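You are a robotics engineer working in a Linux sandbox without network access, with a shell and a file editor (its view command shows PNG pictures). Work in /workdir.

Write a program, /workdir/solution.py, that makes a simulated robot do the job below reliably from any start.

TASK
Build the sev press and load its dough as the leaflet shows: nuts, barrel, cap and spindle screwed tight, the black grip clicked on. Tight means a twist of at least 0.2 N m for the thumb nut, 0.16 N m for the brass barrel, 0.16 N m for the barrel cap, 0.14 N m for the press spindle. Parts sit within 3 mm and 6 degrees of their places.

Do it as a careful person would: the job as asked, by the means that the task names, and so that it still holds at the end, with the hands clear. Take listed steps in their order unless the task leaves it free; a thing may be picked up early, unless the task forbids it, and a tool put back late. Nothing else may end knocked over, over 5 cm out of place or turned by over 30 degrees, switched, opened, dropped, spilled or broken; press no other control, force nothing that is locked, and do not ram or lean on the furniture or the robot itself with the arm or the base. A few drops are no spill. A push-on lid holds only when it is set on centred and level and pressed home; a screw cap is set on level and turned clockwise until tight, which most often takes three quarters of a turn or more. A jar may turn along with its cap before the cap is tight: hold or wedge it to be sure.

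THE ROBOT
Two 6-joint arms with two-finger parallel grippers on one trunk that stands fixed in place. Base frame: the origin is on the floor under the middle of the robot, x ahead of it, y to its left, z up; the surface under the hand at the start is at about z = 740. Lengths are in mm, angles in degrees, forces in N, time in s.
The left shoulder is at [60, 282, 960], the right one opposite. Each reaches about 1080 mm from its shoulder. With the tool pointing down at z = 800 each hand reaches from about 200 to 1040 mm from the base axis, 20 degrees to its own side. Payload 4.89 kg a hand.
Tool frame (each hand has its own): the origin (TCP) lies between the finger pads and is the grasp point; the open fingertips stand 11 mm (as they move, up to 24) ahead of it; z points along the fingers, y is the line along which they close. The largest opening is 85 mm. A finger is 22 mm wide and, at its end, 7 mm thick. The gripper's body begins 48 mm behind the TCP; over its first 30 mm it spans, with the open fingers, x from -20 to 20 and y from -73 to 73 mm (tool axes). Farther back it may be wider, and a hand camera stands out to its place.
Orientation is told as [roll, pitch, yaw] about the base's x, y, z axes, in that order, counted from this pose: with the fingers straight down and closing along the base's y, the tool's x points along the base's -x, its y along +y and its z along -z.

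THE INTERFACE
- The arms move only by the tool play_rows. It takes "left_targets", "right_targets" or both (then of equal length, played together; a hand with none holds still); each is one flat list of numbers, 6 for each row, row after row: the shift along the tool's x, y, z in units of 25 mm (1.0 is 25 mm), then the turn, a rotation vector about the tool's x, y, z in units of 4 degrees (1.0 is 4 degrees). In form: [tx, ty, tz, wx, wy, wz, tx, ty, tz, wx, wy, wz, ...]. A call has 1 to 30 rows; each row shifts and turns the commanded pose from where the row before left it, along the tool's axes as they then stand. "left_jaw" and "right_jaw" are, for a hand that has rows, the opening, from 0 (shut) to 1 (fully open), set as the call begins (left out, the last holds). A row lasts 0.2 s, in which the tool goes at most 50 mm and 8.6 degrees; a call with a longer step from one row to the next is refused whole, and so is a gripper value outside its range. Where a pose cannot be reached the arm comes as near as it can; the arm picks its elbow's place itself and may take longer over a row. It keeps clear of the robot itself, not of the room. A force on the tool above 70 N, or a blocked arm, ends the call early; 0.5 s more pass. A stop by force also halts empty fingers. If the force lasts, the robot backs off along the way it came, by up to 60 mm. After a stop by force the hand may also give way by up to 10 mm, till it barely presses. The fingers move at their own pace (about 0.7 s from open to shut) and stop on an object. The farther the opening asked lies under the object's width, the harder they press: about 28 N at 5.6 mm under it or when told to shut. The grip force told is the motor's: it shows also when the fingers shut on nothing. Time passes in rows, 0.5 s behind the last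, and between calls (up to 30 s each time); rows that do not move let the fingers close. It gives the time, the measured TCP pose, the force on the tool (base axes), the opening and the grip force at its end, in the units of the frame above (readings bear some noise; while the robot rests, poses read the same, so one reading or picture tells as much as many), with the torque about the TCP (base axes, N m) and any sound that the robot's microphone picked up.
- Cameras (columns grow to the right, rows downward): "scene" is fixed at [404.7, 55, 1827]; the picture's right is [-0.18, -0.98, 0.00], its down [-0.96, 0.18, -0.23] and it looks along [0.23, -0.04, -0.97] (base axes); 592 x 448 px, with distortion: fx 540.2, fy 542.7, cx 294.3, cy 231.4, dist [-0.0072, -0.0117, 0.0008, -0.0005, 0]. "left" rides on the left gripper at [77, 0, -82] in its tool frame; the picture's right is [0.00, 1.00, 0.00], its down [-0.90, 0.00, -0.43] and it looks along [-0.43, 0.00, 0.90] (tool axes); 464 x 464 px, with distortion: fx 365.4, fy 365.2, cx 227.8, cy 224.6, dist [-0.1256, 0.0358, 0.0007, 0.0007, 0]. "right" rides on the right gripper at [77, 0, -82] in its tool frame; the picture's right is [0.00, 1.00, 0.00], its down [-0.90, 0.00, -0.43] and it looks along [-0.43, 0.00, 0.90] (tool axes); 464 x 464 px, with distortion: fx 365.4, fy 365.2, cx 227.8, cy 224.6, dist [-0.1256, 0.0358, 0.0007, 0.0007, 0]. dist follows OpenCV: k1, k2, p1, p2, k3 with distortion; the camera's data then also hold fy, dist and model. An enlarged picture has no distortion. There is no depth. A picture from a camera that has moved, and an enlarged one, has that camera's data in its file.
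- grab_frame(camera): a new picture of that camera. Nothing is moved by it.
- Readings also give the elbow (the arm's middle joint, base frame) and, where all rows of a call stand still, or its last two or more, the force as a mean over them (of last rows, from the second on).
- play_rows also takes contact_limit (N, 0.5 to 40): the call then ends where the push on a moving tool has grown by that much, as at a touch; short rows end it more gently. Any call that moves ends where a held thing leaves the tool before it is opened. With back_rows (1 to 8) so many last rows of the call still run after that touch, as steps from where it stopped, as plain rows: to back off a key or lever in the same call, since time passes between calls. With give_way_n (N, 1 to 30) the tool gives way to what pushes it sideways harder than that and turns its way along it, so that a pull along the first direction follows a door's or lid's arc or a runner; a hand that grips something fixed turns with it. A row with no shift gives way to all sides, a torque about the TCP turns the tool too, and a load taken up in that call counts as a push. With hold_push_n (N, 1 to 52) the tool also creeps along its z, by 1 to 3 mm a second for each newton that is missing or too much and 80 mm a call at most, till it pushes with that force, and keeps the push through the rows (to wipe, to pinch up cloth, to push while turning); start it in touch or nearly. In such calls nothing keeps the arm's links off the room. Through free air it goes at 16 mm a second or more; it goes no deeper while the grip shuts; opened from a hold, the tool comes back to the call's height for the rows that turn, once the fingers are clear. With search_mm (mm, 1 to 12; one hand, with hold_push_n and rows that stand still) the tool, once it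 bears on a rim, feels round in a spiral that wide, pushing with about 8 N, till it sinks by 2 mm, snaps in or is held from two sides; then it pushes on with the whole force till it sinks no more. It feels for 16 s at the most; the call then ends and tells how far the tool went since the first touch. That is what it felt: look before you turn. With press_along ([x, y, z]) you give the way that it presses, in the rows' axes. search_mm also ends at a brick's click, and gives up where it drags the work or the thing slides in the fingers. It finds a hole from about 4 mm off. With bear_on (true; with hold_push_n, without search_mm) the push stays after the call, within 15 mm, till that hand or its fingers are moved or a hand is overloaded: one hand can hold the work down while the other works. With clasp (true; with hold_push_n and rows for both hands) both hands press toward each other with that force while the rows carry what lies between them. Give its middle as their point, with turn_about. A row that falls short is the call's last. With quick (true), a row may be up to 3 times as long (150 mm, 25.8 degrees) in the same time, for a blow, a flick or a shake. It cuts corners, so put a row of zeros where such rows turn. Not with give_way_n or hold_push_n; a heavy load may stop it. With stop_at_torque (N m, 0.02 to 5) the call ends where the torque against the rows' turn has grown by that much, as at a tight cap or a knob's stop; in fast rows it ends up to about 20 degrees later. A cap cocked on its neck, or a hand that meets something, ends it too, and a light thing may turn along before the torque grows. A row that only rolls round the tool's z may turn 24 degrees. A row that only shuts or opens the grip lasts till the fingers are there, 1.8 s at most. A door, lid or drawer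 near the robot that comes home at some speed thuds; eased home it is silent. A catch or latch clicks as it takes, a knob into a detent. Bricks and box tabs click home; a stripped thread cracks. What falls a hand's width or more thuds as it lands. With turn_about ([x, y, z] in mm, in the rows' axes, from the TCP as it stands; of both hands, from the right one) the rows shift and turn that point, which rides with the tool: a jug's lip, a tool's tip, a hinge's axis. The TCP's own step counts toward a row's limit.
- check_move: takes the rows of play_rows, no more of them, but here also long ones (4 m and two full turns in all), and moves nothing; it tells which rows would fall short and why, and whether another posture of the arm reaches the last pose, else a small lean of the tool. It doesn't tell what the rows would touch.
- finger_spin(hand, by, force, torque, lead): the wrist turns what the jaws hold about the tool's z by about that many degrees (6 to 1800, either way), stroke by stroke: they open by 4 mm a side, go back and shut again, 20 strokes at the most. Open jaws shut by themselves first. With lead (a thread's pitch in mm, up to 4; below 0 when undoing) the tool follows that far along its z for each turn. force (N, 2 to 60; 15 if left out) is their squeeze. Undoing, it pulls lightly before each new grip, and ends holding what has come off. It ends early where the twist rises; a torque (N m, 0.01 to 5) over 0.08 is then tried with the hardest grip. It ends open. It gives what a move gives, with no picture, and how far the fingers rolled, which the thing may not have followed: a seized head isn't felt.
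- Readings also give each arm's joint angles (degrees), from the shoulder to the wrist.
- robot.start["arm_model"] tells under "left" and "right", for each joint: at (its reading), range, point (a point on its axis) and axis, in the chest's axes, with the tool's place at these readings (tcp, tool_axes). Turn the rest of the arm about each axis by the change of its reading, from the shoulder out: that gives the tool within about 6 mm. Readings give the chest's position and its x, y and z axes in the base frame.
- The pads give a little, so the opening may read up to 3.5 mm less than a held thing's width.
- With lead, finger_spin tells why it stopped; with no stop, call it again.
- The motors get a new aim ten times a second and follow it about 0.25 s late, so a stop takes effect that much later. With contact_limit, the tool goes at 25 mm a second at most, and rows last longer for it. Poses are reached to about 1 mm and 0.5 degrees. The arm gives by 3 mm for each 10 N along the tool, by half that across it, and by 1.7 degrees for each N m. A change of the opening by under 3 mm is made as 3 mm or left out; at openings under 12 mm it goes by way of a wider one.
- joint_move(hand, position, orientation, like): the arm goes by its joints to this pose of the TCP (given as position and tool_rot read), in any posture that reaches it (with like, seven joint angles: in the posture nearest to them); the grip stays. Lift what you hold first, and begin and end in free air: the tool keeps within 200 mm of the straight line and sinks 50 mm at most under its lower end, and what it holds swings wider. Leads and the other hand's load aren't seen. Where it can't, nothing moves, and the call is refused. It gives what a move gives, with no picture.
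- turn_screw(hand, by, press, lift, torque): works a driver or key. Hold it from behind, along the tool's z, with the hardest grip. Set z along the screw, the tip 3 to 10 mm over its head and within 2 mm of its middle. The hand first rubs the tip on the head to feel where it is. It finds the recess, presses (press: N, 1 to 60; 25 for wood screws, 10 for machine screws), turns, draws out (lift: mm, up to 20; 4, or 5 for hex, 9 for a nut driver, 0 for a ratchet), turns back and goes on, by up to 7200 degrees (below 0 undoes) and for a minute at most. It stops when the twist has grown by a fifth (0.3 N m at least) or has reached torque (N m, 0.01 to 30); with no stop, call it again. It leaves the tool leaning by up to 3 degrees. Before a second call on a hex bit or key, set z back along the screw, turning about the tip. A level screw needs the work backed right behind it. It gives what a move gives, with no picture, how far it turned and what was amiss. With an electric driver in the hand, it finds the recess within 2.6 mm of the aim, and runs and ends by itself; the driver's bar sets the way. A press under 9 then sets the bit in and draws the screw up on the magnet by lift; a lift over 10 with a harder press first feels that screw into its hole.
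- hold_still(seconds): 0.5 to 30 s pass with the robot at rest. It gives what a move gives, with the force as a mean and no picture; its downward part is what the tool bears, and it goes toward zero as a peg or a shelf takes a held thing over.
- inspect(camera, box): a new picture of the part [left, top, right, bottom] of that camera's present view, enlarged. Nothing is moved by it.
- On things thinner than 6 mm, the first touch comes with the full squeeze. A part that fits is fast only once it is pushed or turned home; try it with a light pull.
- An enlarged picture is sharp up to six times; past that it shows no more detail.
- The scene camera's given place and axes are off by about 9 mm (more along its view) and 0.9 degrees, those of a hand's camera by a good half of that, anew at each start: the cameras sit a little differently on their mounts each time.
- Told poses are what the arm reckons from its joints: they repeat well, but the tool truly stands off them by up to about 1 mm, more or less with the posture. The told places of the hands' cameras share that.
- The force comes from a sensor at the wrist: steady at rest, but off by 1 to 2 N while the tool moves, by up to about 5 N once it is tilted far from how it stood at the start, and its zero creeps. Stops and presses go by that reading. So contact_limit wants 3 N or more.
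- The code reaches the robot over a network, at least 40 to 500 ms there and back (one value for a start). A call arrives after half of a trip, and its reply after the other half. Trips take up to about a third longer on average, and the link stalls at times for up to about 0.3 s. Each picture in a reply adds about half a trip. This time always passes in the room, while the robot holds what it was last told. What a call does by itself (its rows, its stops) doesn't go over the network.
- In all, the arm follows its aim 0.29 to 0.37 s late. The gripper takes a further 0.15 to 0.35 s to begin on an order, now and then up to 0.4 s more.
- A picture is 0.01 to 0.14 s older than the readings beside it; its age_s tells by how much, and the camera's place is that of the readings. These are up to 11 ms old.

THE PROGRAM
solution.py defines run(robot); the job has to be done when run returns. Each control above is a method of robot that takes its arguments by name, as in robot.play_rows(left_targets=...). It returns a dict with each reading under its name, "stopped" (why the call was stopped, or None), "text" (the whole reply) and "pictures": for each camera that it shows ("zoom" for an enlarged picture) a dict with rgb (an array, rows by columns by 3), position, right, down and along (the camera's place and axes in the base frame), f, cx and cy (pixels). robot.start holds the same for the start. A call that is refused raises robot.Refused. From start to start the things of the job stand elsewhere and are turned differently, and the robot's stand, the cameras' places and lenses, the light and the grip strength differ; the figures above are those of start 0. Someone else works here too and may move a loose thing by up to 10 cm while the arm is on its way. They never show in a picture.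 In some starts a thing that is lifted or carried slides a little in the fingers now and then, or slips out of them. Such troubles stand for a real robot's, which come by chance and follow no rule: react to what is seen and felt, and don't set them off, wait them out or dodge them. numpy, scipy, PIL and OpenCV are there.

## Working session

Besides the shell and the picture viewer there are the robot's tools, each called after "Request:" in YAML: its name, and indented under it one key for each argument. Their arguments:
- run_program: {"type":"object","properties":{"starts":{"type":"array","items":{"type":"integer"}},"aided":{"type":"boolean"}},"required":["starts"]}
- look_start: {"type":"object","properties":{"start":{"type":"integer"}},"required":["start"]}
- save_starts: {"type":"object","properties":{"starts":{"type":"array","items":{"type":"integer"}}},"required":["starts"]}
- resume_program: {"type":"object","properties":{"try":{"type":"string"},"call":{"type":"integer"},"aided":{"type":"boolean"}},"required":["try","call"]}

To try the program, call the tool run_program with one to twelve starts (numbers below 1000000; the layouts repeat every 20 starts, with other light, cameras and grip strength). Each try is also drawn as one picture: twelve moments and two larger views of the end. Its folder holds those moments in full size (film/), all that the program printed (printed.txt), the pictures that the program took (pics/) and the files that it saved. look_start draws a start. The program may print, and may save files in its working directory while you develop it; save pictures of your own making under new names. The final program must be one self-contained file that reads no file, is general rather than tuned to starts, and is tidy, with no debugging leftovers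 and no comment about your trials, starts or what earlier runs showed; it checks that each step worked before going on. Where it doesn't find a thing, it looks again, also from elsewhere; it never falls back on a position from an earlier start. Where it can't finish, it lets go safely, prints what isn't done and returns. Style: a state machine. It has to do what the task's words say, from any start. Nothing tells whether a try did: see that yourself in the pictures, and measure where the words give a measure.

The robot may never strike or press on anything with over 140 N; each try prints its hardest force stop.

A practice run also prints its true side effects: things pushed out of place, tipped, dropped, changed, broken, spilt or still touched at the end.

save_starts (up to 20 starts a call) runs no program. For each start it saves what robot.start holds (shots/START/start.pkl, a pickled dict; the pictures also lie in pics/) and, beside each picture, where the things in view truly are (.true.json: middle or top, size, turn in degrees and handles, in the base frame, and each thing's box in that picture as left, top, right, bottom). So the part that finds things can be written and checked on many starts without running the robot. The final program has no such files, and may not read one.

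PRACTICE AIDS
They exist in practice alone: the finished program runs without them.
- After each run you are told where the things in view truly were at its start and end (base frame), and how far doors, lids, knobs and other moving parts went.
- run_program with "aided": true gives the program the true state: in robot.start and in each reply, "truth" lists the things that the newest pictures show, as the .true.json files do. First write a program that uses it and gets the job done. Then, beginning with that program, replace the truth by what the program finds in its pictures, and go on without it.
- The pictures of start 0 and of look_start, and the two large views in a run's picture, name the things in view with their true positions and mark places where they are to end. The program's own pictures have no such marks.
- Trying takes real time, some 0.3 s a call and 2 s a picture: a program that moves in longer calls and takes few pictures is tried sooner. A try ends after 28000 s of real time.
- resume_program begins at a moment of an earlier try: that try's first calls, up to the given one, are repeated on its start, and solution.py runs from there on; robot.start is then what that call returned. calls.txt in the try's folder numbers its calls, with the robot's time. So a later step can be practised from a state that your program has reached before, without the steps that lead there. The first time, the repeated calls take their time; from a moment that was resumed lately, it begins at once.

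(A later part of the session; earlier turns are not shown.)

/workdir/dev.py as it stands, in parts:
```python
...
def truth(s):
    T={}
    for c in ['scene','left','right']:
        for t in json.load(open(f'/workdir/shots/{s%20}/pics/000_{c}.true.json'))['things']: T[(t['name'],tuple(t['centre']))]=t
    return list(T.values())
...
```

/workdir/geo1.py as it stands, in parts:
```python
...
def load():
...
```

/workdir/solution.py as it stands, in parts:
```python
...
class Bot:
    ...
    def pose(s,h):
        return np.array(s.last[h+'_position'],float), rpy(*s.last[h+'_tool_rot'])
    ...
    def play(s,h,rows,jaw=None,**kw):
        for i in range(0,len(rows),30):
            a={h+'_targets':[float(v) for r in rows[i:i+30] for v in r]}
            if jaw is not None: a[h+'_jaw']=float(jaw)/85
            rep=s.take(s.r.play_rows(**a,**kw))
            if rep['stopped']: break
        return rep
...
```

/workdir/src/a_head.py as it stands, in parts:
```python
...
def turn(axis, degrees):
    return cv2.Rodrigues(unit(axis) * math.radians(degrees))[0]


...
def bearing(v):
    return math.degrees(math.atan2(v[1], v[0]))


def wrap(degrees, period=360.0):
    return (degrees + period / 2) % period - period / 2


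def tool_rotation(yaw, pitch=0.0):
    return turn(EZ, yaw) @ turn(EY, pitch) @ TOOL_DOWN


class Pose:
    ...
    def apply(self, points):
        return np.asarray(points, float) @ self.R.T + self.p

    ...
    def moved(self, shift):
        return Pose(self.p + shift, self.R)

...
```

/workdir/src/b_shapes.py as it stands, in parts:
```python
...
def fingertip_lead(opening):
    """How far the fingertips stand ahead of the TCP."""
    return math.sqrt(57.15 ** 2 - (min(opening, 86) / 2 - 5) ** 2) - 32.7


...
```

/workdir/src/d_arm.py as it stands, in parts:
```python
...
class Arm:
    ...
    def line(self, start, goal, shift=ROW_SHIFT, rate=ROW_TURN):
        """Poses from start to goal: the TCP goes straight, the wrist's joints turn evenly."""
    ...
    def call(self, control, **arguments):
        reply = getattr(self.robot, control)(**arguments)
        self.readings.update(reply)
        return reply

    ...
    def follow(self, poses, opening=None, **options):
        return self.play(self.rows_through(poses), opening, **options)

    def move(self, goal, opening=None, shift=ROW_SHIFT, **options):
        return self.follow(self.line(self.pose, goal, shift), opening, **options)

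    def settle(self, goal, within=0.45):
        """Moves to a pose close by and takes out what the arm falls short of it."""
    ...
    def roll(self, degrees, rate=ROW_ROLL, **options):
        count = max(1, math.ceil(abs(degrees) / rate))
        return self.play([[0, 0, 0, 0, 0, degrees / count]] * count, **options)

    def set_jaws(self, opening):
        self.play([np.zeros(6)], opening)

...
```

```bash
cd /workdir && cat solution.py lib0.py t1.py && head -40 survey.txt && cat shots/0/pics/000_scene.true.json | head -c 3500
```

```text
import numpy as np, cv2, math, time, pickle
from scipy.spatial.transform import Rotation as Rot
R0=np.diag([-1.,1.,-1.])
def rpy(r,p,y): return Rot.from_euler('xyz',[r,p,y],degrees=True).as_matrix()@R0
def to_rpy(R): return Rot.from_matrix(R@R0.T).as_euler('xyz',degrees=True)
class Bot:
    def __init__(s,robot):
        s.r=robot; s.last=dict(robot.start)
    def take(s,rep):
        s.last.update(rep); return rep
    def pose(s,h):
        return np.array(s.last[h+'_position'],float), rpy(*s.last[h+'_tool_rot'])
    def rows(s,h,p,R,step=40,turn=8):
        p0,Ra=s.pose(h)
        w=Rot.from_matrix(Ra.T@R).as_rotvec(degrees=True)
        n=max(1,int(math.ceil(max(np.linalg.norm(p-p0)/step,np.linalg.norm(w)/turn))))
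        out=[];Rc=Ra
        for i in range(n):
            out.append(list(Rc.T@(p-p0)/n/25)+list(w/n/4))
            Rc=Rc@Rot.from_rotvec(w/n,degrees=True).as_matrix()
        return out
    def play(s,h,rows,jaw=None,**kw):
        for i in range(0,len(rows),30):
            a={h+'_targets':[float(v) for r in rows[i:i+30] for v in r]}
            if jaw is not None: a[h+'_jaw']=float(jaw)/85
            rep=s.take(s.r.play_rows(**a,**kw))
            if rep['stopped']: break
        return rep
    def go(s,h,p,R,jaw=None,step=40,turn=8,**kw):
        return s.play(h,s.rows(h,np.array(p,float),R,step,turn),jaw,**kw)
    def jaw(s,h,w): return s.play(h,[[0]*6],w)
    def say(s,h,tag=''):
        l=s.last
        print(tag,'t',l['t'],l[h+'_position'],l[h+'_tool_rot'],'F',l[h+'_ft_force'],'T',l[h+'_ft_torque'],'w',l[h+'_gripper_width'],l[h+'_gripper_force'],l['stopped'])
CAM=np.array([77,0,-80.7]); ALONG=np.array([-0.43,0,0.903])
def view_pose(target,psi,theta,dist):
    R=rpy(0,25.46-theta,psi)
    return np.array(target,float)-R@ALONG*dist-R@CAM,R
def project(pic,P):
    d=np.atleast_2d(P)-pic['position']; z=d@pic['along']
    return np.c_[pic['f']*(d@pic['right'])/z+pic['cx'],pic['f']*(d@pic['down'])/z+pic['cy']]
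def both(b,goals,step=48,turn=8.4):
    n=max(len(b.rows(h,np.array(p,float),R,step,turn)) for h,(p,R) in goals.items())
    a={}
    for h,(p,R) in goals.items():
        p0,Ra=b.pose(h);w=Rot.from_matrix(Ra.T@R).as_rotvec(degrees=True);out=[];Rc=Ra
        for i in range(n):
            out+=list(Rc.T@(np.array(p)-p0)/n/25)+list(w/n/4);Rc=Rc@Rot.from_rotvec(w/n,degrees=True).as_matrix()
        a[h+'_targets']=[float(v) for v in out]
    return b.take(b.r.play_rows(**a))
def run(robot):
    b=Bot(robot); D=[]
    R=rpy(0,12,0)
    for x,y in [(400,170),(560,170),(720,170),(720,430),(560,430),(400,430)]:
        both(b,{h:(np.array([x,yy,1170])-R@CAM,R) for h,yy in (('left',y),('right',y-500))})
        for h in ('left','right'):
            pic=robot.inspect(camera=h,box=[0,0,464,464])['pictures']['zoom']
            p,Rr=b.pose(h)
            D.append(dict(h=h,pic=pic,p=p,R=Rr,q=b.last[h+'_joint angles']))
    pickle.dump(D,open('survey.pkl','wb'))
    if abs(robot.start['left_position'][0]-670.7)<2:
        b.go('right',[650,-50,900],rpy(0,0,0)); b.say('right')
        for d in [(0,0,0)]*3+[(0,.3,0)]*5+[(0,-.3,0)]*6+[(.3,0,0)]*4+[(-.3,0,0)]*4+[(0,0,10),(0,0,-10),(0,20,0),(0,0,0),(0,-20,0),(0,0,0)]:
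            b.play('right',[[v/25 for v in d]+[0,0,0]]); print(d,b.last['right_position'],b.last['t'])
import numpy as np, cv2, math, time, pickle
from scipy.spatial.transform import Rotation as Rot
R0=np.diag([-1.,1.,-1.])
def rpy(r,p,y): return Rot.from_euler('xyz',[r,p,y],degrees=True).as_matrix()@R0
def to_rpy(R): return Rot.from_matrix(R@R0.T).as_euler('xyz',degrees=True)
class Bot:
    def __init__(s,robot):
        s.r=robot; s.last=dict(robot.start)
    def take(s,rep):
        s.last.update(rep); return rep
    def pose(s,h):
        return np.array(s.last[h+'_position'],float), rpy(*s.last[h+'_tool_rot'])
    def rows(s,h,p,R,step=40,turn=8):
        p0,Ra=s.pose(h)
        w=Rot.from_matrix(Ra.T@R).as_rotvec(degrees=True)
        n=max(1,int(math.ceil(max(np.linalg.norm(p-p0)/step,np.linalg.norm(w)/turn))))
        out=[];Rc=Ra
        for i in range(n):
            out.append(list(Rc.T@(p-p0)/n/25)+list(w/n/4))
            Rc=Rc@Rot.from_rotvec(w/n,degrees=True).as_matrix()
        return out
    def play(s,h,rows,jaw=None,**kw):
        for i in range(0,len(rows),30):
            a={h+'_targets':[float(v) for r in rows[i:i+30] for v in r]}
            if jaw is not None: a[h+'_jaw']=float(jaw)/85
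            rep=s.take(s.r.play_rows(**a,**kw))
            if rep['stopped']: break
        return rep
    def go(s,h,p,R,jaw=None,step=40,turn=8,**kw):
        return s.play(h,s.rows(h,np.array(p,float),R,step,turn),jaw,**kw)
    def jaw(s,h,w): return s.play(h,[[0]*6],w)
    def say(s,h,tag=''):
        l=s.last
        print(tag,'t',l['t'],l[h+'_position'],l[h+'_tool_rot'],'F',l[h+'_ft_force'],'T',l[h+'_ft_torque'],'w',l[h+'_gripper_width'],l[h+'_gripper_force'],l['stopped'])
CAM=np.array([77,0,-80.7]); ALONG=np.array([-0.43,0,0.903])
def view_pose(target,psi,theta,dist):
    R=rpy(0,25.46-theta,psi)
    return np.array(target,float)-R@ALONG*dist-R@CAM,R
def project(pic,P):
    d=np.atleast_2d(P)-pic['position']; z=d@pic['along']
    return np.c_[pic['f']*(d@pic['right'])/z+pic['cx'],pic['f']*(d@pic['down'])/z+pic['cy']]
def both(b,goals,step=48,turn=8.4):
    n=max(len(b.rows(h,np.array(p,float),R,step,turn)) for h,(p,R) in goals.items())
    a={}
    for h,(p,R) in goals.items():
        p0,Ra=b.pose(h);w=Rot.from_matrix(Ra.T@R).as_rotvec(degrees=True);out=[];Rc=Ra
        for i in range(n):
            out+=list(Rc.T@(np.array(p)-p0)/n/25)+list(w/n/4);Rc=Rc@Rot.from_rotvec(w/n,degrees=True).as_matrix()
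        a[h+'_targets']=[float(v) for v in out]
    return b.take(b.r.play_rows(**a))
exec(open('dev.py').read())
r=FakeRobot(6);arms={h:Arm(r,h,dict(r.start)) for h in('left','right')}
mounts,_,_=pickle.load(open('geo.pkl','rb'))
ims=[]
for s in (6,0):
  D=pickle.load(open(f'runs/005_start{s}/data.pkl','rb'))
  if s==6:
    for d in D[:4]+D[24:28]:
        po=arms[d['h']].posture(Pose(d['p'],d['R']));q=d['q']
        print(d['h'],po.angles.round(1),round(po.margin),q[0],round(q[1]+q[3]-q[4],1),q[5]-90,q[6],abs(wrist_rotation(po.angles)-d['R']).max().round(5))
  for i in range(0,len(D),4):
    n,c,yaw,tilt=D[i]['tag'];sh=NAMES[n]
    vs=[View(d['pic'],FakeArm(d,mounts[s,d['h']])) for d in D[i:i+4]]
    for v in vs: v.centre=v.centre+.5
    Rs=[turn(EZ,a) for a in (np.arange(0,sh.period,6) if sh.period else [0])]
    if tilt>45: Rs=[turn(EZ,a)@turn(EY,t) for a in range(0,360,10) for t in (79,90)]
    t=time.time()
    it=best_fit(sh,vs[:3:2]+vs[3:],[Pose(np.array(c)-R@sh.middle,R) for R in Rs],shift_grid(18,5,1))
    print(n,round(it.score,2),(it.middle-c).round(1),round(it.pose.tilt,1),tilt,round(time.time()-t,2))
    if sh in(GRIP,SPINDLE,BASE) and s==6 and D[i]['h']=='right': ims+=[overlay(v,[it]) for v in vs]
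grid(ims,4,'v/a.png')
== 0 [670.7, 286.4, 1022.1] [519.9, -209.2, 1081.0] [ 404.7   55.  1827. ]
   press base [744.0, 36.0, 774.0] [160.0, 160.0, 68.0] -112.0 0 [740.0, 808.0] 
   catch dish [752.0, 244.0, 761.0] [74.0, 74.0, 24.0] 102.0 0 [749.0, 773.0] 
   leg sleeve [673.0, 207.0, 770.0] [18.0, 18.0, 42.0] -170.0 0 [749.0, 791.0] 
   leg sleeve [630.0, 314.0, 770.0] [18.0, 18.0, 42.0] 122.0 0 [749.0, 791.0] 
   leg sleeve [666.0, 318.0, 770.0] [18.0, 18.0, 42.0] 6.0 0 [749.0, 791.0] 
   three-armed cradle [806.0, 393.0, 763.0] [129.0, 115.0, 14.0] -150.0 10 [741.0, 784.0] 
   steel die [635.0, -145.0, 755.0] [49.0, 49.0, 12.0] -90.0 0 [749.0, 761.0] 
   dough roll [721.0, -237.0, 768.0] [39.0, 39.0, 38.0] 71.0 0 [749.0, 787.0] 
   white piston [725.0, -145.0, 760.0] [41.0, 41.0, 22.0] -90.0 0 [749.0, 771.0] 
   thumb nut [625.0, 190.0, 756.0] [26.0, 26.0, 15.0] -90.0 0 [749.0, 764.0] 
   thumb nut [625.0, 250.0, 756.0] [26.0, 26.0, 15.0] -90.0 0 [749.0, 764.0] 
   thumb nut [581.0, 402.0, 752.0] [26.0, 26.0, 15.0] 87.0 90 [735.0, 769.0] 
   brass barrel [818.0, -330.0, 782.0] [64.0, 64.0, 66.0] -13.0 0 [749.0, 814.0] 
   barrel cap [640.0, -215.0, 759.0] [58.0, 58.0, 20.0] -172.0 0 [749.0, 769.0] 
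   press spindle [842.0, -136.0, 760.0] [26.0, 26.0, 68.0] -86.0 79 [741.0, 779.0] 
   black hand grip [628.0, -291.0, 762.0] [56.0, 56.0, 26.0] 83.0 0 [749.0, 775.0] 
== 1 [605.6, 318.6, 1019.6] [611.6, -190.7, 1090.3] [ 461.6  -21.4 1794. ]
   press base [753.0, 146.0, 774.0] [160.0, 160.0, 68.0] -88.0 0 [740.0, 808.0] 
   catch dish [815.0, 310.0, 761.0] [74.0, 74.0, 24.0] -90.0 0 [749.0, 773.0] 
   leg sleeve [683.0, 310.0, 770.0] [18.0, 18.0, 42.0] 170.0 0 [749.0, 791.0] 
   leg sleeve [720.0, 323.0, 770.0] [18.0, 18.0, 42.0] 148.0 0 [749.0, 791.0] 
   leg sleeve [847.0, 374.0, 770.0] [18.0, 18.0, 42.0] -102.0 0 [749.0, 791.0] 
   three-armed cradle [691.0, 516.0, 756.0] [129.0, 115.0, 14.0] -12.0 0 [749.0, 763.0] 
   steel die [611.0, -56.0, 755.0] [49.0, 49.0, 12.0] -47.0 0 [749.0, 761.0] 
   dough roll [747.0, -254.0, 768.0] [39.0, 39.0, 38.0] 178.0 0 [749.0, 787.0] 
   white piston [725.0, -45.0, 760.0] [41.0, 41.0, 22.0] -90.0 0 [749.0, 771.0] 
   thumb nut [613.0, 246.0, 752.0] [26.0, 26.0, 15.0] 4.0 90 [735.0, 769.0] 
   thumb nut [625.0, 350.0, 756.0] [26.0, 26.0, 15.0] -90.0 0 [749.0, 764.0] 
   thumb nut [625.0, 410.0, 756.0] [26.0, 26.0, 15.0] -90.0 0 [749.0, 764.0] 
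   brass barrel [875.0, -158.0, 780.0] [64.0, 64.0, 66.0] -134.0 16 [736.0, 824.0] 
   barrel cap [651.0, -148.0, 759.0] [58.0, 58.0, 20.0] 88.0 0 [749.0, 769.0] 
   press spindle [854.0, -31.0, 759.0] [26.0, 26.0, 68.0] -21.0 80 [738.0, 781.0] 
   black hand grip [460.0, -164.0, 753.0] [56.0, 56.0, 26.0] 49.0 0 [740.0, 766.0] 
== 2 [654.3, 336.7, 1053.9] [550.1, -104.0, 1043.4] [ 290.1  261.2 1789.2]
   press base [638.0, 153.0, 774.0] [160.0, 160.0, 68.0] -87.0 0 [740.0, 808.0] 
   catch dish [692.0, 313.0, 761.0] [74.0, 74.0, 24.0] 34.0 0 [749.0, 773.0] 
   leg sleeve [587.0, 284.0, 770.0] [18.0, 18.0, 42.0] -89.0 0 [749.0, 791.0] 
   leg sleeve [558.0, 456.0, 770.0] [18.0, 18.0, 42.0] 138.0 0 [749.0, 791.0] 
   leg sleeve [614.0, 436.0, 770.0] [18.0, 18.0, 42.0] 21.0 0 [749.0, 791.0] 
{"time_s": 0.0, "things": [{"name": "press base", "centre": [744.0, 36.0, 774.0], "size": [160.0, 160.0, 68.0], "yaw": -112.0, "tilt": 0, "foot_top_z": [740.0, 808.0], "box": [238, 164, 314, 240]}, {"name": "catch dish", "centre": [752.0, 244.0, 761.0], "size": [74.0, 74.0, 24.0], "yaw": 102.0, "tilt": 0, "foot_top_z": [749.0, 773.0], "box": [157, 194, 193, 229]}, {"name": "leg sleeve", "centre": [673.0, 207.0, 770.0], "size": [18.0, 18.0, 42.0], "yaw": -170.0, "tilt": 0, "foot_top_z": [749.0, 791.0], "box": [192, 239, 205, 252]}, {"name": "leg sleeve", "centre": [630.0, 314.0, 770.0], "size": [18.0, 18.0, 42.0], "yaw": 122.0, "tilt": 0, "foot_top_z": [749.0, 791.0], "box": [141, 269, 156, 281]}, {"name": "leg sleeve", "centre": [666.0, 318.0, 770.0], "size": [18.0, 18.0, 42.0], "yaw": 6.0, "tilt": 0, "foot_top_z": [749.0, 791.0], "box": [137, 252, 152, 265]}, {"name": "three-armed cradle", "centre": [806.0, 393.0, 763.0], "size": [129.0, 115.0, 14.0], "yaw": -150.0, "tilt": 10, "foot_top_z":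 [741.0, 784.0], "box": [101, 180, 125, 237]}, {"name": "steel die", "centre": [635.0, -145.0, 755.0], "size": [49.0, 49.0, 12.0], "yaw": -90.0, "tilt": 0, "foot_top_z": [749.0, 761.0], "box": [360, 224, 384, 248]}, {"name": "dough roll", "centre": [721.0, -237.0, 768.0], "size": [39.0, 39.0, 38.0], "yaw": 71.0, "tilt": 0, "foot_top_z": [749.0, 787.0], "box": [396, 176, 418, 198]}, {"name": "white piston", "centre": [725.0, -145.0, 760.0], "size": [41.0, 41.0, 22.0], "yaw": -90.0, "tilt": 0, "foot_top_z": [749.0, 771.0], "box": [352, 183, 373, 205]}, {"name": "thumb nut", "centre": [625.0, 190.0, 756.0], "size": [26.0, 26.0, 15.0], "yaw": -90.0, "tilt": 0, "foot_top_z": [749.0, 764.0], "box": [204, 261, 218, 275]}, {"name": "thumb nut", "centre": [625.0, 250.0, 756.0], "size": [26.0, 26.0, 15.0], "yaw": -90.0, "tilt": 0, "foot_top_z": [749.0, 764.0], "box": [175, 266, 189, 281]}, {"name": "thumb nut", "centre": [581.0, 402.0, 752.0], "size": [26.0, 26.0, 15.0], "yaw": 87.0, "tilt": 90, "foot_top_z": [735.0, 769.0], "box": [103, 304, 117, 313]}, {"name": "brass barrel", "centre": [818.0, -330.0, 782.0], "size": [64.0, 64.0, 66.0], "yaw": -13.0, "tilt": 0, "foot_top_z": [749.0, 814.0], "box": [422, 117, 458, 155]}, {"name": "barrel cap", "centre": [640.0, -215.0, 759.0], "size": [58.0, 58.0, 20.0], "yaw": -172.0, "tilt": 0, "foot_top_z": [749.0, 769.0], "box": [390, 213, 419, 242]}, {"name": "press spindle", "centre": [842.0, -136.0, 760.0], "size": [26.0, 26.0, 68.0], "yaw": -86.0, "tilt": 79, "foot_top_z": [741.0, 779.0], "box": [332, 138, 363, 151]}, {"name": "black hand grip", "centre": [628.0, -291.0, 762.0], "size": [56.0, 56.0, 26.0], "yaw": 83.0, "tilt": 0, "foot_top_z": [749.0, 775.0], "box": [429, 212, 457, 240]}]}
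```

View /workdir/start0/pics/000_scene.png

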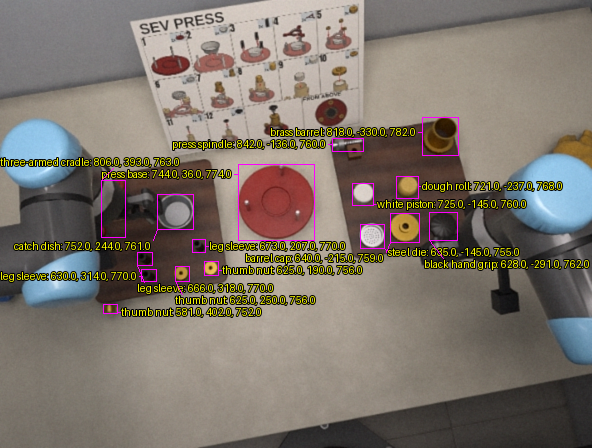

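```bash
cd /workdir && ls v pics runs runs/006_start0 runs/005_start0
```

```text
pics:

runs:
002_start1
003_start18
003_start9
004_start9
005_start0
005_start6
006_start0
006_start1
006_start10
006_start11
006_start2
006_start3
006_start4
006_start5
006_start6
006_start7
006_start8
006_start9

runs/005_start0:
calls.txt
data.pkl
film
film.png
pics
printed.txt
solution.py

runs/006_start0:
calls.txt
film
film.png
pics
printed.txt
solution.py
survey.pkl

v:
a.png
b.png
sc0.png
sc1.png
sc2.png
sc3.png
sc4.png
```

```bash
cd /workdir && cat > t2.py <<'E'
exec(open('dev.py').read())
for s in range(20):
    T=truth(s)
    b=[t for t in T if t['name']=='press base'][0]
    print(s,'base',b['centre'][:2],b['yaw'],len(T),'|',' ; '.join(f"{t['name'].split()[-1]} {[int(v) for v in t['centre']]} t{t['tilt']} y{int(t['yaw'])}" for t in T if t['tilt']>2 or t['name'] in('press spindle','black hand grip')))
E
python3 t2.py; ls runs/004_start9/pics | head -30; ls runs/003_start9/pics runs/002_start1/pics
```

```text
0 base [744.0, 36.0] -112.0 16 | cradle [806, 393, 763] t10 y-150 ; nut [581, 402, 752] t90 y87 ; spindle [842, -136, 760] t79 y-86 ; grip [628, -291, 762] t0 y83
1 base [753.0, 146.0] -88.0 16 | nut [613, 246, 752] t90 y4 ; barrel [875, -158, 780] t16 y-134 ; spindle [854, -31, 759] t80 y-21 ; grip [460, -164, 753] t0 y49
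2 base [638.0, 153.0] -87.0 16 | cradle [722, 470, 760] t9 y-114 ; die [490, -24, 753] t20 y-50 ; spindle [720, -45, 783] t0 y-90 ; grip [380, -166, 753] t0 y109
3 base [688.0, 155.0] -4.0 16 | cradle [772, 473, 762] t7 y114 ; die [540, -27, 754] t20 y51 ; spindle [703, -289, 750] t80 y-89 ; grip [449, -247, 753] t0 y-105
4 base [639.0, 84.0] -104.0 16 | spindle [723, -63, 759] t80 y17 ; grip [399, -176, 753] t0 y-109
5 base [706.0, 94.0] -100.0 16 | cradle [758, 433, 763] t8 y-139 ; spindle [744, -96, 759] t80 y-129 ; grip [407, -265, 753] t0 y176
6 base [739.0, 143.0] -18.0 16 | sleeve [748, 562, 748] t90 y1 ; spindle [827, 60, 751] t79 y-61 ; grip [547, -140, 753] t0 y-28
7 base [633.0, 91.0] -98.0 16 | cradle [682, 445, 761] t11 y21 ; spindle [722, -58, 760] t79 y167 ; grip [376, -217, 753] t0 y53
8 base [667.0, 21.0] -102.0 16 | cradle [759, 401, 762] t8 y-148 ; spindle [770, -145, 783] t0 y-90 ; grip [460, -347, 753] t0 y-29
9 base [718.0, 82.0] -93.0 16 | spindle [806, -73, 761] t84 y-19 ; grip [474, -239, 753] t0 y-40
10 base [750.0, 98.0] -87.0 16 | cradle [824, 412, 761] t7 y-128 ; roll [909, -182, 759] t90 y-88 ; piston [803, -37, 756] t19 y17 ; spindle [767, -96, 760] t79 y36 ; grip [561, -223, 753] t0 y88
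11 base [707.0, 81.0] 45.0 16 | cradle [819, 449, 762] t7 y62 ; spindle [849, -66, 760] t79 y-79 ; grip [538, -250, 753] t0 y-34
12 base [616.0, 105.0] -96.0 16 | cradle [722, 445, 762] t7 y1 ; die [489, -107, 753] t19 y141 ; spindle [720, -95, 783] t0 y-90 ; grip [430, -203, 753] t0 y-75
13 base [675.0, 2.0] -94.0 16 | cradle [753, 364, 763] t7 y-136 ; spindle [749, -134, 759] t80 y5 ; grip [536, -344, 759] t29 y145
14 base [619.0, 5.0] -94.0 16 | cradle [727, 337, 761] t7 y82 ; die [488, -173, 753] t18 y-17 ; piston [550, -428, 758] t24 y84 ; barrel [778, -320, 779] t14 y11 ; spindle [738, -156, 754] t94 y34 ; grip [406, -321, 753] t0 y16
15 base [708.0, 114.0] -91.0 16 | cradle [794, 415, 759] t7 y18 ; nut [517, 379, 747] t180 y64 ; spindle [610, -56, 757] t69 y76 ; grip [450, -230, 753] t0 y11
16 base [703.0, 129.0] 90.0 16 | sleeve [695, 559, 748] t90 y3 ; cradle [780, 399, 764] t8 y1 ; nut [587, 424, 752] t45 y9 ; spindle [845, 2, 754] t92 y81 ; grip [551, -256, 753] t0 y-38
17 base [704.0, 32.0] 165.0 16 | cradle [788, 393, 760] t8 y-124 ; spindle [736, -134, 760] t79 y33 ; grip [441, -245, 753] t0 y-24
18 base [657.0, 94.0] -82.0 16 | cradle [670, 433, 763] t5 y-84 ; die [492, -104, 754] t22 y-32 ; barrel [776, -179, 780] t15 y-92 ; spindle [731, -47, 754] t92 y110 ; grip [371, -246, 753] t0 y-6
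19 base [738.0, -40.0] -80.0 16 | cradle [823, 350, 762] t11 y-173 ; spindle [796, -200, 759] t80 y151 ; grip [522, -388, 753] t0 y-19
000_left.json
000_left.png
000_right.json
000_right.png
000_scene.json
000_scene.png
031_right.json
031_right.png
032_zoom.json
032_zoom.png
runs/002_start1/pics:
000_left.json
000_left.png
000_right.json
000_right.png
000_scene.json
000_scene.png

runs/003_start9/pics:
000_left.json
000_left.png
000_right.json
000_right.png
000_scene.json
000_scene.png
001_zoom.json
001_zoom.png
002_zoom.json
002_zoom.png
003_zoom.json
003_zoom.png
004_zoom.json
004_zoom.png
005_zoom.json
005_zoom.png
006_zoom.json
006_zoom.png
```

```bash
cd /workdir && mkdir -p exp && cat > exp/common.py <<'E'

# ---- experiment helpers
import pickle
class X:
    def __init__(s,robot):
        import pickle
        s.robot=robot
        s.rd=dict(robot.start)
        if 'arm_model' not in robot.start or 'left' not in robot.start.get('pictures',{}):
            st=pickle.load(open('/workdir/shots/0/start.pkl','rb'))
            for k in ('arm_model','pictures','chest position'): robot.start[k]=st[k]
        s.L=Arm(robot,'left',s.rd);s.R=Arm(robot,'right',s.rd)
    def say(s,a,tag):
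        r=s.rd;h=a.name
        print(f"{tag}: t{r['t']} p{r[h+'_position']} r{r[h+'_tool_rot']} F{r[h+'_ft_force']} T{r[h+'_ft_torque']} w{r[h+'_gripper_width']} g{r[h+'_gripper_force']} stop={r['stopped']}", r.get('sound',''))
    def text(s): print('   TEXT',s.rd['text'][:700].replace('\n',' | '))
    def truth(s):
        T={}
        for c in ('scene',):
            for t in s.robot.grab_frame(camera=c)['truth']: T[t['name'],tuple(t['centre'])]=t
        return list(T.values())
    def show(s,name,near=None):
        for t in s.truth():
            if name in t['name']: print('   TRUE',t['name'],t['centre'],t['yaw'],t['tilt'],t['foot_top_z'])
    def over(s,a,p,yaw,z=930,opening=None):
        q=a.pose
        P=[]
        if q.p[2]<z-1: P+=a.line(q,Pose([q.p[0],q.p[1],z],q.R))
        P+=a.line(P[-1] if P else q,Pose([p[0],p[1],z],tool_rotation(yaw)))
        a.follow(P,opening)
    def pick(s,a,p,tipz,width,yaw,squeeze=None,slack=14):
        s.over(a,p,yaw,opening=min(85,width+slack))
        g=Pose([p[0],p[1],tipz+fingertip_lead(width)],tool_rotation(yaw))
        a.move(g.moved([0,0,15]));a.move(g,shift=8);a.settle(g)
        a.set_jaws(width-8 if squeeze is None else width-squeeze);s.say(a,'gripped')
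        a.move(g.moved([0,0,20]),shift=10)
        return g
    def lower(s,a,p,z,yaw,above=8,limit=4):
        s.over(a,p,yaw)
        g=Pose([p[0],p[1],z+above],tool_rotation(yaw))
        a.move(g.moved([0,0,10]));a.move(g,shift=5);a.settle(g);s.say(a,'above')
def things(n):
    import json
    T={}
    for c in ['scene','left','right']:
        for t in json.load(open(f'/workdir/shots/{n%20}/pics/000_{c}.true.json'))['things']: T[(t['name'],tuple(t['centre']))]=t
    return list(T.values())
def layout(robot):
    for n in range(20):
        st=pickle.load(open(f'/workdir/shots/{n}/start.pkl','rb'))
        if np.linalg.norm(np.array(st['left_position'])-robot.start['left_position'])<3: return n
E
cat > exp/e1.py <<'E'
def run(robot):
    n=layout(robot);x=X(robot);L,R=x.L,x.R
    T=things(n);get=lambda k:[t for t in T if k in t['name']]
    b=get('base')[0];B=Pose([*b['centre'][:2],740],turn(EZ,b['yaw']))
    R.move(Pose([450,-480,1080],tool_rotation(0)))
    yaw=wrap(b['yaw']+90,60)
    d=get('dish')[0]
    g=x.pick(L,d['centre'],749+12,74,0)
    x.lower(L,B.p,g.p[2]+1,yaw)
    L.move(L.pose.moved([0,0,-14]),shift=2,contact_limit=4);x.say(L,'dish down')
    L.set_jaws(85);x.over(L,B.p,yaw)
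    studs=[B.apply(s) for s in STUDS]
    for s,t in zip(studs,get('sleeve')):
        g=x.pick(L,t['centre'],749+24,18,0)
        yw=wrap(bearing(s-B.p),180)
        x.lower(L,s,g.p[2]+1+58,yw,above=4)
        L.move(L.pose.moved([0,0,-68]),shift=5,contact_limit=4);x.say(L,'sleeve down')
        L.set_jaws(30);x.over(L,s,yw)
    c=get('cradle')[0];C=np.array(c['centre'])-turn(EZ,c['yaw'])@[0,15,0]
    cy=wrap(c['yaw']+90,60)
    g=x.pick(L,C,749+1.5,68,cy)
    ty=cy+wrap(b['yaw']-c['yaw'],120)
    x.lower(L,B.p,g.p[2]+(808-749),ty,above=4)
    L.move(L.pose.moved([0,0,-24]),shift=2,contact_limit=4);x.say(L,'cradle down')
    L.play([np.zeros(6)]*3,hold_push_n=8,search_mm=4);x.say(L,'search');x.text()
    L.set_jaws(85);x.over(L,B.p,ty)
    x.over(L,[500,350],0);x.show('')
    for k,(s,t) in enumerate(zip(studs,get('nut'))):
        g=x.pick(L,t['centre'],749+4.5,25.8,0)
        x.lower(L,s,g.p[2]+(808-749),0,above=4)
        L.move(L.pose.moved([0,0,-14]),shift=2,contact_limit=4);x.say(L,'nut down')
        if k==0:
            for i in range(3):
                L.call('finger_spin',hand='left',by=900,force=20,torque=0.3,lead=1.25);x.say(L,'spin');x.text()
                if 'twist' in x.rd['text'] or x.rd['stopped']: break
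        else:
            L.set_jaws(34);L.roll(-150);x.say(L,'back');
            for i in range(8):
                L.set_jaws(0);x.say(L,'shut')
                L.roll(300,rate=20,hold_push_n=4,stop_at_torque=0.3);x.say(L,'roll');
                if x.rd['stopped']: x.text();break
                L.set_jaws(34);L.roll(-300)
        L.set_jaws(40);L.move(L.pose.moved([0,0,60]))
        x.over(L,[500,350],0);x.show('nut');x.show('base')
E
cat src/[a-d]_*.py exp/common.py exp/e1.py > solution.py
```

```text
(no output)
```

Request:
run_program:
  starts: [4,9]
  aided: true

```text
start 4: the program ran to its end; ended at 399 s after 166 calls; force stops 0; side effects: none; picture: runs/007_start4/film.png
truly, at the start (base frame, mm): press base middle [639.0, 84.0, 774.0], turned -104.0 degrees; catch dish middle [715.0, 260.0, 761.0], turned -90.0 degrees; leg sleeve middle [630.0, 252.0, 770.0], turned 34.0 degrees; leg sleeve middle [585.0, 295.0, 770.0], turned -90.0 degrees; leg sleeve middle [592.0, 435.0, 770.0], turned -50.0 degrees; three-armed cradle middle [696.0, 422.0, 764.0], turned -6.0 degrees; steel die middle [535.0, -95.0, 755.0], turned -90.0 degrees; dough roll middle [639.0, -262.0, 768.0], turned -40.0 degrees; white piston middle [604.0, -91.0, 760.0], turned -29.0 degrees; thumb nut middle [546.0, 222.0, 756.0], turned 2.0 degrees; thumb nut middle [525.0, 300.0, 756.0], turned -90.0 degrees; thumb nut middle [522.0, 394.0, 756.0], turned 10.0 degrees; brass barrel middle [742.0, -213.0, 782.0], turned 134.0 degrees; barrel cap middle [556.0, -182.0, 759.0], turned -96.0 degrees; press spindle middle [723.0, -63.0, 759.0], turned 17.0 degrees; black hand grip middle [399.0, -176.0, 753.0], turned -109.0 degrees
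truly, at the end (base frame, mm): press base middle [639.0, 84.0, 774.0], turned -104.0 degrees; catch dish middle [638.0, 84.0, 764.0], turned -104.0 degrees; leg sleeve middle [697.0, 69.0, 773.0], turned 17.0 degrees; leg sleeve middle [622.0, 142.0, 773.0], turned -164.0 degrees; leg sleeve middle [597.0, 40.0, 773.0], turned -5.0 degrees; three-armed cradle middle [635.0, 98.0, 801.0], turned 16.0 degrees; steel die middle [535.0, -95.0, 755.0], turned -90.0 degrees; dough roll middle [639.0, -262.0, 768.0], turned -40.0 degrees; white piston middle [604.0, -91.0, 760.0], turned -29.0 degrees; thumb nut middle [697.0, 70.0, 809.0], turned -45.0 degrees; thumb nut middle [472.0, 186.0, 747.0], turned -31.0 degrees; thumb nut middle [462.0, 137.0, 752.0], turned 106.0 degrees; brass barrel middle [742.0, -213.0, 782.0], turned 134.0 degrees; barrel cap middle [556.0, -182.0, 759.0], turned -96.0 degrees; press spindle middle [723.0, -63.0, 759.0], turned 17.0 degrees; black hand grip middle [399.0, -176.0, 753.0], turned -109.0 degrees
 the tool changed by as much as was asked; the commanded pose now lies on the row's line, as far along as the tool got 
back: t345.4 p[597.3, 40.5, 837.3] r[-0.1, -0.3, 150.2] F[0.2, -0.2, -0.4] T[0.01, 0.05, 0.04] w34.1 g0.2 stop=None 
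shut: t347.2 p[597.3, 40.5, 837.3] r[-0.1, -0.3, 150.2] F[-0.2, -0.3, -0.8] T[0.02, -0.02, 0.04] w0.0 g20.3 stop=None 
roll: t351.0 p[596.8, 39.9, 831.6] r[-0.2, -0.1, -150.3] F[-0.7, -0.2, 3.6] T[-0.05, 0.06, 0.04] w0.0 g19.5 stop=None 
shut: t357.9 p[596.7, 40.6, 831.7] r[0.0, -0.2, 150.2] F[-0.3, -0.3, 1.1] T[0.0, 0.04, 0.04] w0.0 g20.7 stop=None 
roll: t361.7 p[597.0, 39.9, 831.6] r[-0.3, -0.1, -150.1] F[0.3, -0.7, 2.8] T[0.14, 0.15, 0.05] w0.0 g20.7 stop=None 
shut: t368.6 p[596.7, 40.2, 831.8] r[-0.1, -0.1, 150.1] F[-0.5, -0.8, 2.7] T[0.09, 0.2, 0.04] w0.0 g21.2 stop=None 
roll: t372.4 p[597.1, 40.7, 831.7] r[-0.1, 0.0, -150.2] F[0.0, -1.2, 2.8] T[0.12, 0.02, 0.03] w0.0 g16.4 stop=None 
shut: t379.4 p[597.0, 40.6, 831.5] r[0.1, -0.2, 150.0] F[0.4, 0.1, 2.0] T[0.06, 0.12, 0.04] w0.0 g21.1 stop=None 
roll: t383.2 p[596.5, 40.0, 831.7] r[-0.1, 0.0, -150.0] F[-1.4, -0.1, 5.7] T[0.13, 0.07, 0.05] w0.0 g15.8 stop=None 
shut: t390.5 p[597.1, 40.7, 830.1] r[0.0, -0.2, 150.2] F[1.9, 2.2, -0.3] T[0.06, 0.09, 0.05] w6.7 g26.0 stop=None 
roll: t391.8 p[597.3, 40.4, 831.7] r[0.0, -0.1, 126.3] F[0.3, -1.4, 0.0] T[0.16, 0.04, 0.06] w0.0 g20.6 stop=stopped in row 3 (left hand): the held thing left the tool; the commanded pose is now the measured one 
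   TEXT t: 391.8 | left_position: [597.3, 40.4, 831.7] | left_tool_rot: [0.0, -0.1, 126.3] | left_ft_force: [0.3, -1.4, 0.0] | left_ft_torque: [0.16, 0.04, 0.06] | left_gripper_width: 0.0 | left_gripper_force: 20.6 | left_joint angles: [23.5, 33.5, 0.0, 94.3, 127.7, 90.0, 149.8] | left_elbow: [272.9, 320.0, 1314.0] | right_position: [449.9, -480.3, 1080.3] | right_tool_rot: [0.0, 0.0, 0.0] | right_ft_force: [0.3, 0.1, -0.6] | right_ft_torque: [-0.03, 0.05, 0.0] | right_gripper_width: 85.2 | right_gripper_force: 0.1 | right_joint angles: [-28.6, -16.2, 0.0, 112.8, 96.7, 90.0, -28.7] | right_elbow: [-39.9, -357.1, 1368.1] | left joints allow a turn about the tool's z of: [320.0, -20.0] | chest position: [-0.0, -0.0, 960.2] | chest axes: [
   TRUE thumb nut [697.0, 70.0, 809.0] -45.0 0 [802.0, 817.0]
   TRUE thumb nut [472.0, 186.0, 747.0] -31.0 180 [740.0, 755.0]
   TRUE thumb nut [462.0, 137.0, 752.0] 106.0 90 [735.0, 769.0]
   TRUE press base [639.0, 84.0, 774.0] -104.0 0 [740.0, 808.0]

start 9: the program ran to its end; ended at 356 s after 164 calls; force stops 0; side effects: none; picture: runs/007_start9/film.png
truly, at the start (base frame, mm): press base middle [718.0, 82.0, 774.0], turned -93.0 degrees; catch dish middle [765.0, 260.0, 761.0], turned -90.0 degrees; leg sleeve middle [673.0, 255.0, 770.0], turned 138.0 degrees; leg sleeve middle [642.0, 464.0, 770.0], turned -36.0 degrees; leg sleeve middle [646.0, 376.0, 770.0], turned -96.0 degrees; three-armed cradle middle [765.0, 392.0, 764.0], turned -116.0 degrees; steel die middle [603.0, -74.0, 755.0], turned 96.0 degrees; dough roll middle [651.0, -290.0, 768.0], turned 158.0 degrees; white piston middle [716.0, -95.0, 760.0], turned -179.0 degrees; thumb nut middle [575.0, 240.0, 756.0], turned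 -90.0 degrees; thumb nut middle [575.0, 300.0, 756.0], turned -90.0 degrees; thumb nut middle [617.0, 218.0, 756.0], turned 28.0 degrees; brass barrel middle [768.0, -202.0, 782.0], turned 173.0 degrees; barrel cap middle [609.0, -177.0, 759.0], turned 71.0 degrees; press spindle middle [806.0, -73.0, 761.0], turned -19.0 degrees; black hand grip middle [474.0, -239.0, 753.0], turned -40.0 degrees
truly, at the end (base frame, mm): press base middle [717.0, 82.0, 774.0], turned -94.0 degrees; catch dish middle [717.0, 82.0, 764.0], turned -94.0 degrees; leg sleeve middle [777.0, 78.0, 773.0], turned 131.0 degrees; leg sleeve middle [690.0, 136.0, 773.0], turned -94.0 degrees; leg sleeve middle [683.0, 32.0, 773.0], turned -49.0 degrees; three-armed cradle middle [732.0, 81.0, 801.0], turned -94.0 degrees; steel die middle [603.0, -74.0, 755.0], turned 96.0 degrees; dough roll middle [651.0, -290.0, 768.0], turned 158.0 degrees; white piston middle [716.0, -95.0, 760.0], turned -179.0 degrees; thumb nut middle [580.0, 240.0, 756.0], turned -90.0 degrees; thumb nut middle [691.0, 136.0, 809.0], turned -168.0 degrees; thumb nut middle [704.0, 35.0, 760.0], turned 140.0 degrees; brass barrel middle [768.0, -202.0, 782.0], turned 173.0 degrees; barrel cap middle [609.0, -177.0, 759.0], turned 71.0 degrees; press spindle middle [806.0, -73.0, 761.0], turned -19.0 degrees; black hand grip middle [474.0, -239.0, 753.0], turned -40.0 degrees
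, -260.0] | chest position: [-0.1, -0.0, 959.9] | chest axes: 
   TRUE thumb nut [580.0, 240.0, 756.0] -90.0 0 [749.0, 764.0]
   TRUE thumb nut [691.0, 136.0, 809.0] -168.0 0 [802.0, 817.0]
   TRUE thumb nut [619.0, 218.0, 756.0] 29.0 0 [749.0, 764.0]
   TRUE press base [717.0, 82.0, 774.0] -94.0 0 [740.0, 808.0]
gripped: t320.9 p[617.2, 218.8, 777.5] r[-0.1, 0.0, 0.0] F[-0.2, 0.1, 0.1] T[-0.02, -0.02, 0.0] w23.6 g18.1 stop=None 
above: t330.2 p[685.9, 32.0, 840.3] r[0.0, 0.0, 0.5] F[-0.2, 0.7, -0.2] T[-0.09, -0.03, 0.01] w23.6 g17.5 stop=None 
nut down: t331.8 p[685.6, 31.9, 836.5] r[0.0, 0.0, 0.5] F[-0.3, 0.1, 0.4] T[0.0, -0.05, 0.01] w23.6 g18.0 stop=stopped in row 5 (left hand): the force on the tool changed by as much as was asked; the commanded pose now lies on the row's line, as far along as the tool got 
back: t335.3 p[685.4, 32.3, 836.6] r[0.1, -0.1, 150.5] F[-0.1, 0.3, 0.6] T[-0.02, 0.0, 0.01] w34.0 g0.1 stop=None 
shut: t336.9 p[685.4, 32.2, 836.7] r[0.1, -0.1, 150.5] F[0.0, 0.1, 0.6] T[0.01, 0.0, 0.01] w0.0 g17.7 stop=None 
roll: t340.6 p[685.0, 31.5, 831.7] r[-0.1, 0.0, -149.9] F[-0.7, 0.3, 5.9] T[-0.05, -0.01, 0.03] w0.0 g17.1 stop=None 
shut: t347.8 p[685.1, 31.8, 831.8] r[0.1, 0.0, 150.5] F[-0.7, 0.2, 4.1] T[0.01, 0.07, -0.01] w0.0 g13.2 stop=None 
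roll: t348.9 p[685.2, 31.7, 831.9] r[0.1, 0.0, 133.6] F[-0.4, -0.1, 0.3] T[0.04, -0.06, 0.03] w0.0 g18.6 stop=stopped in row 3 (left hand): the held thing left the tool; the commanded pose is now the measured one 
   TEXT t: 348.9 | left_position: [685.2, 31.7, 831.9] | left_tool_rot: [0.1, 0.0, 133.6] | left_ft_force: [-0.4, -0.1, 0.3] | left_ft_torque: [0.04, -0.06, 0.03] | left_gripper_width: 0.0 | left_gripper_force: 18.6 | left_joint angles: [21.3, 42.4, 0.0, 78.3, 120.6, 89.9, 155.0] | left_elbow: [324.1, 308.9, 1274.0] | right_position: [449.4, -479.3, 1080.5] | right_tool_rot: [0.0, 0.0, 0.0] | right_ft_force: [0.1, -0.3, 0.7] | right_ft_torque: [0.05, 0.0, -0.01] | right_gripper_width: 85.1 | right_gripper_force: 0.1 | right_joint angles: [-28.5, -16.3, 0.0, 112.9, 96.7, 90.0, -28.6] | right_elbow: [-40.9, -356.9, 1368.0] | left joints allow a turn about the tool's z of: [330.0, -10.0] | chest position: [-0.1, -0.0, 959.9] | chest axes: 
   TRUE thumb nut [580.0, 240.0, 756.0] -90.0 0 [749.0, 764.0]
   TRUE thumb nut [691.0, 136.0, 809.0] -168.0 0 [802.0, 817.0]
   TRUE thumb nut [704.0, 35.0, 760.0] 140.0 180 [752.0, 767.0]
   TRUE press base [717.0, 82.0, 774.0] -94.0 0 [740.0, 808.0]
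```

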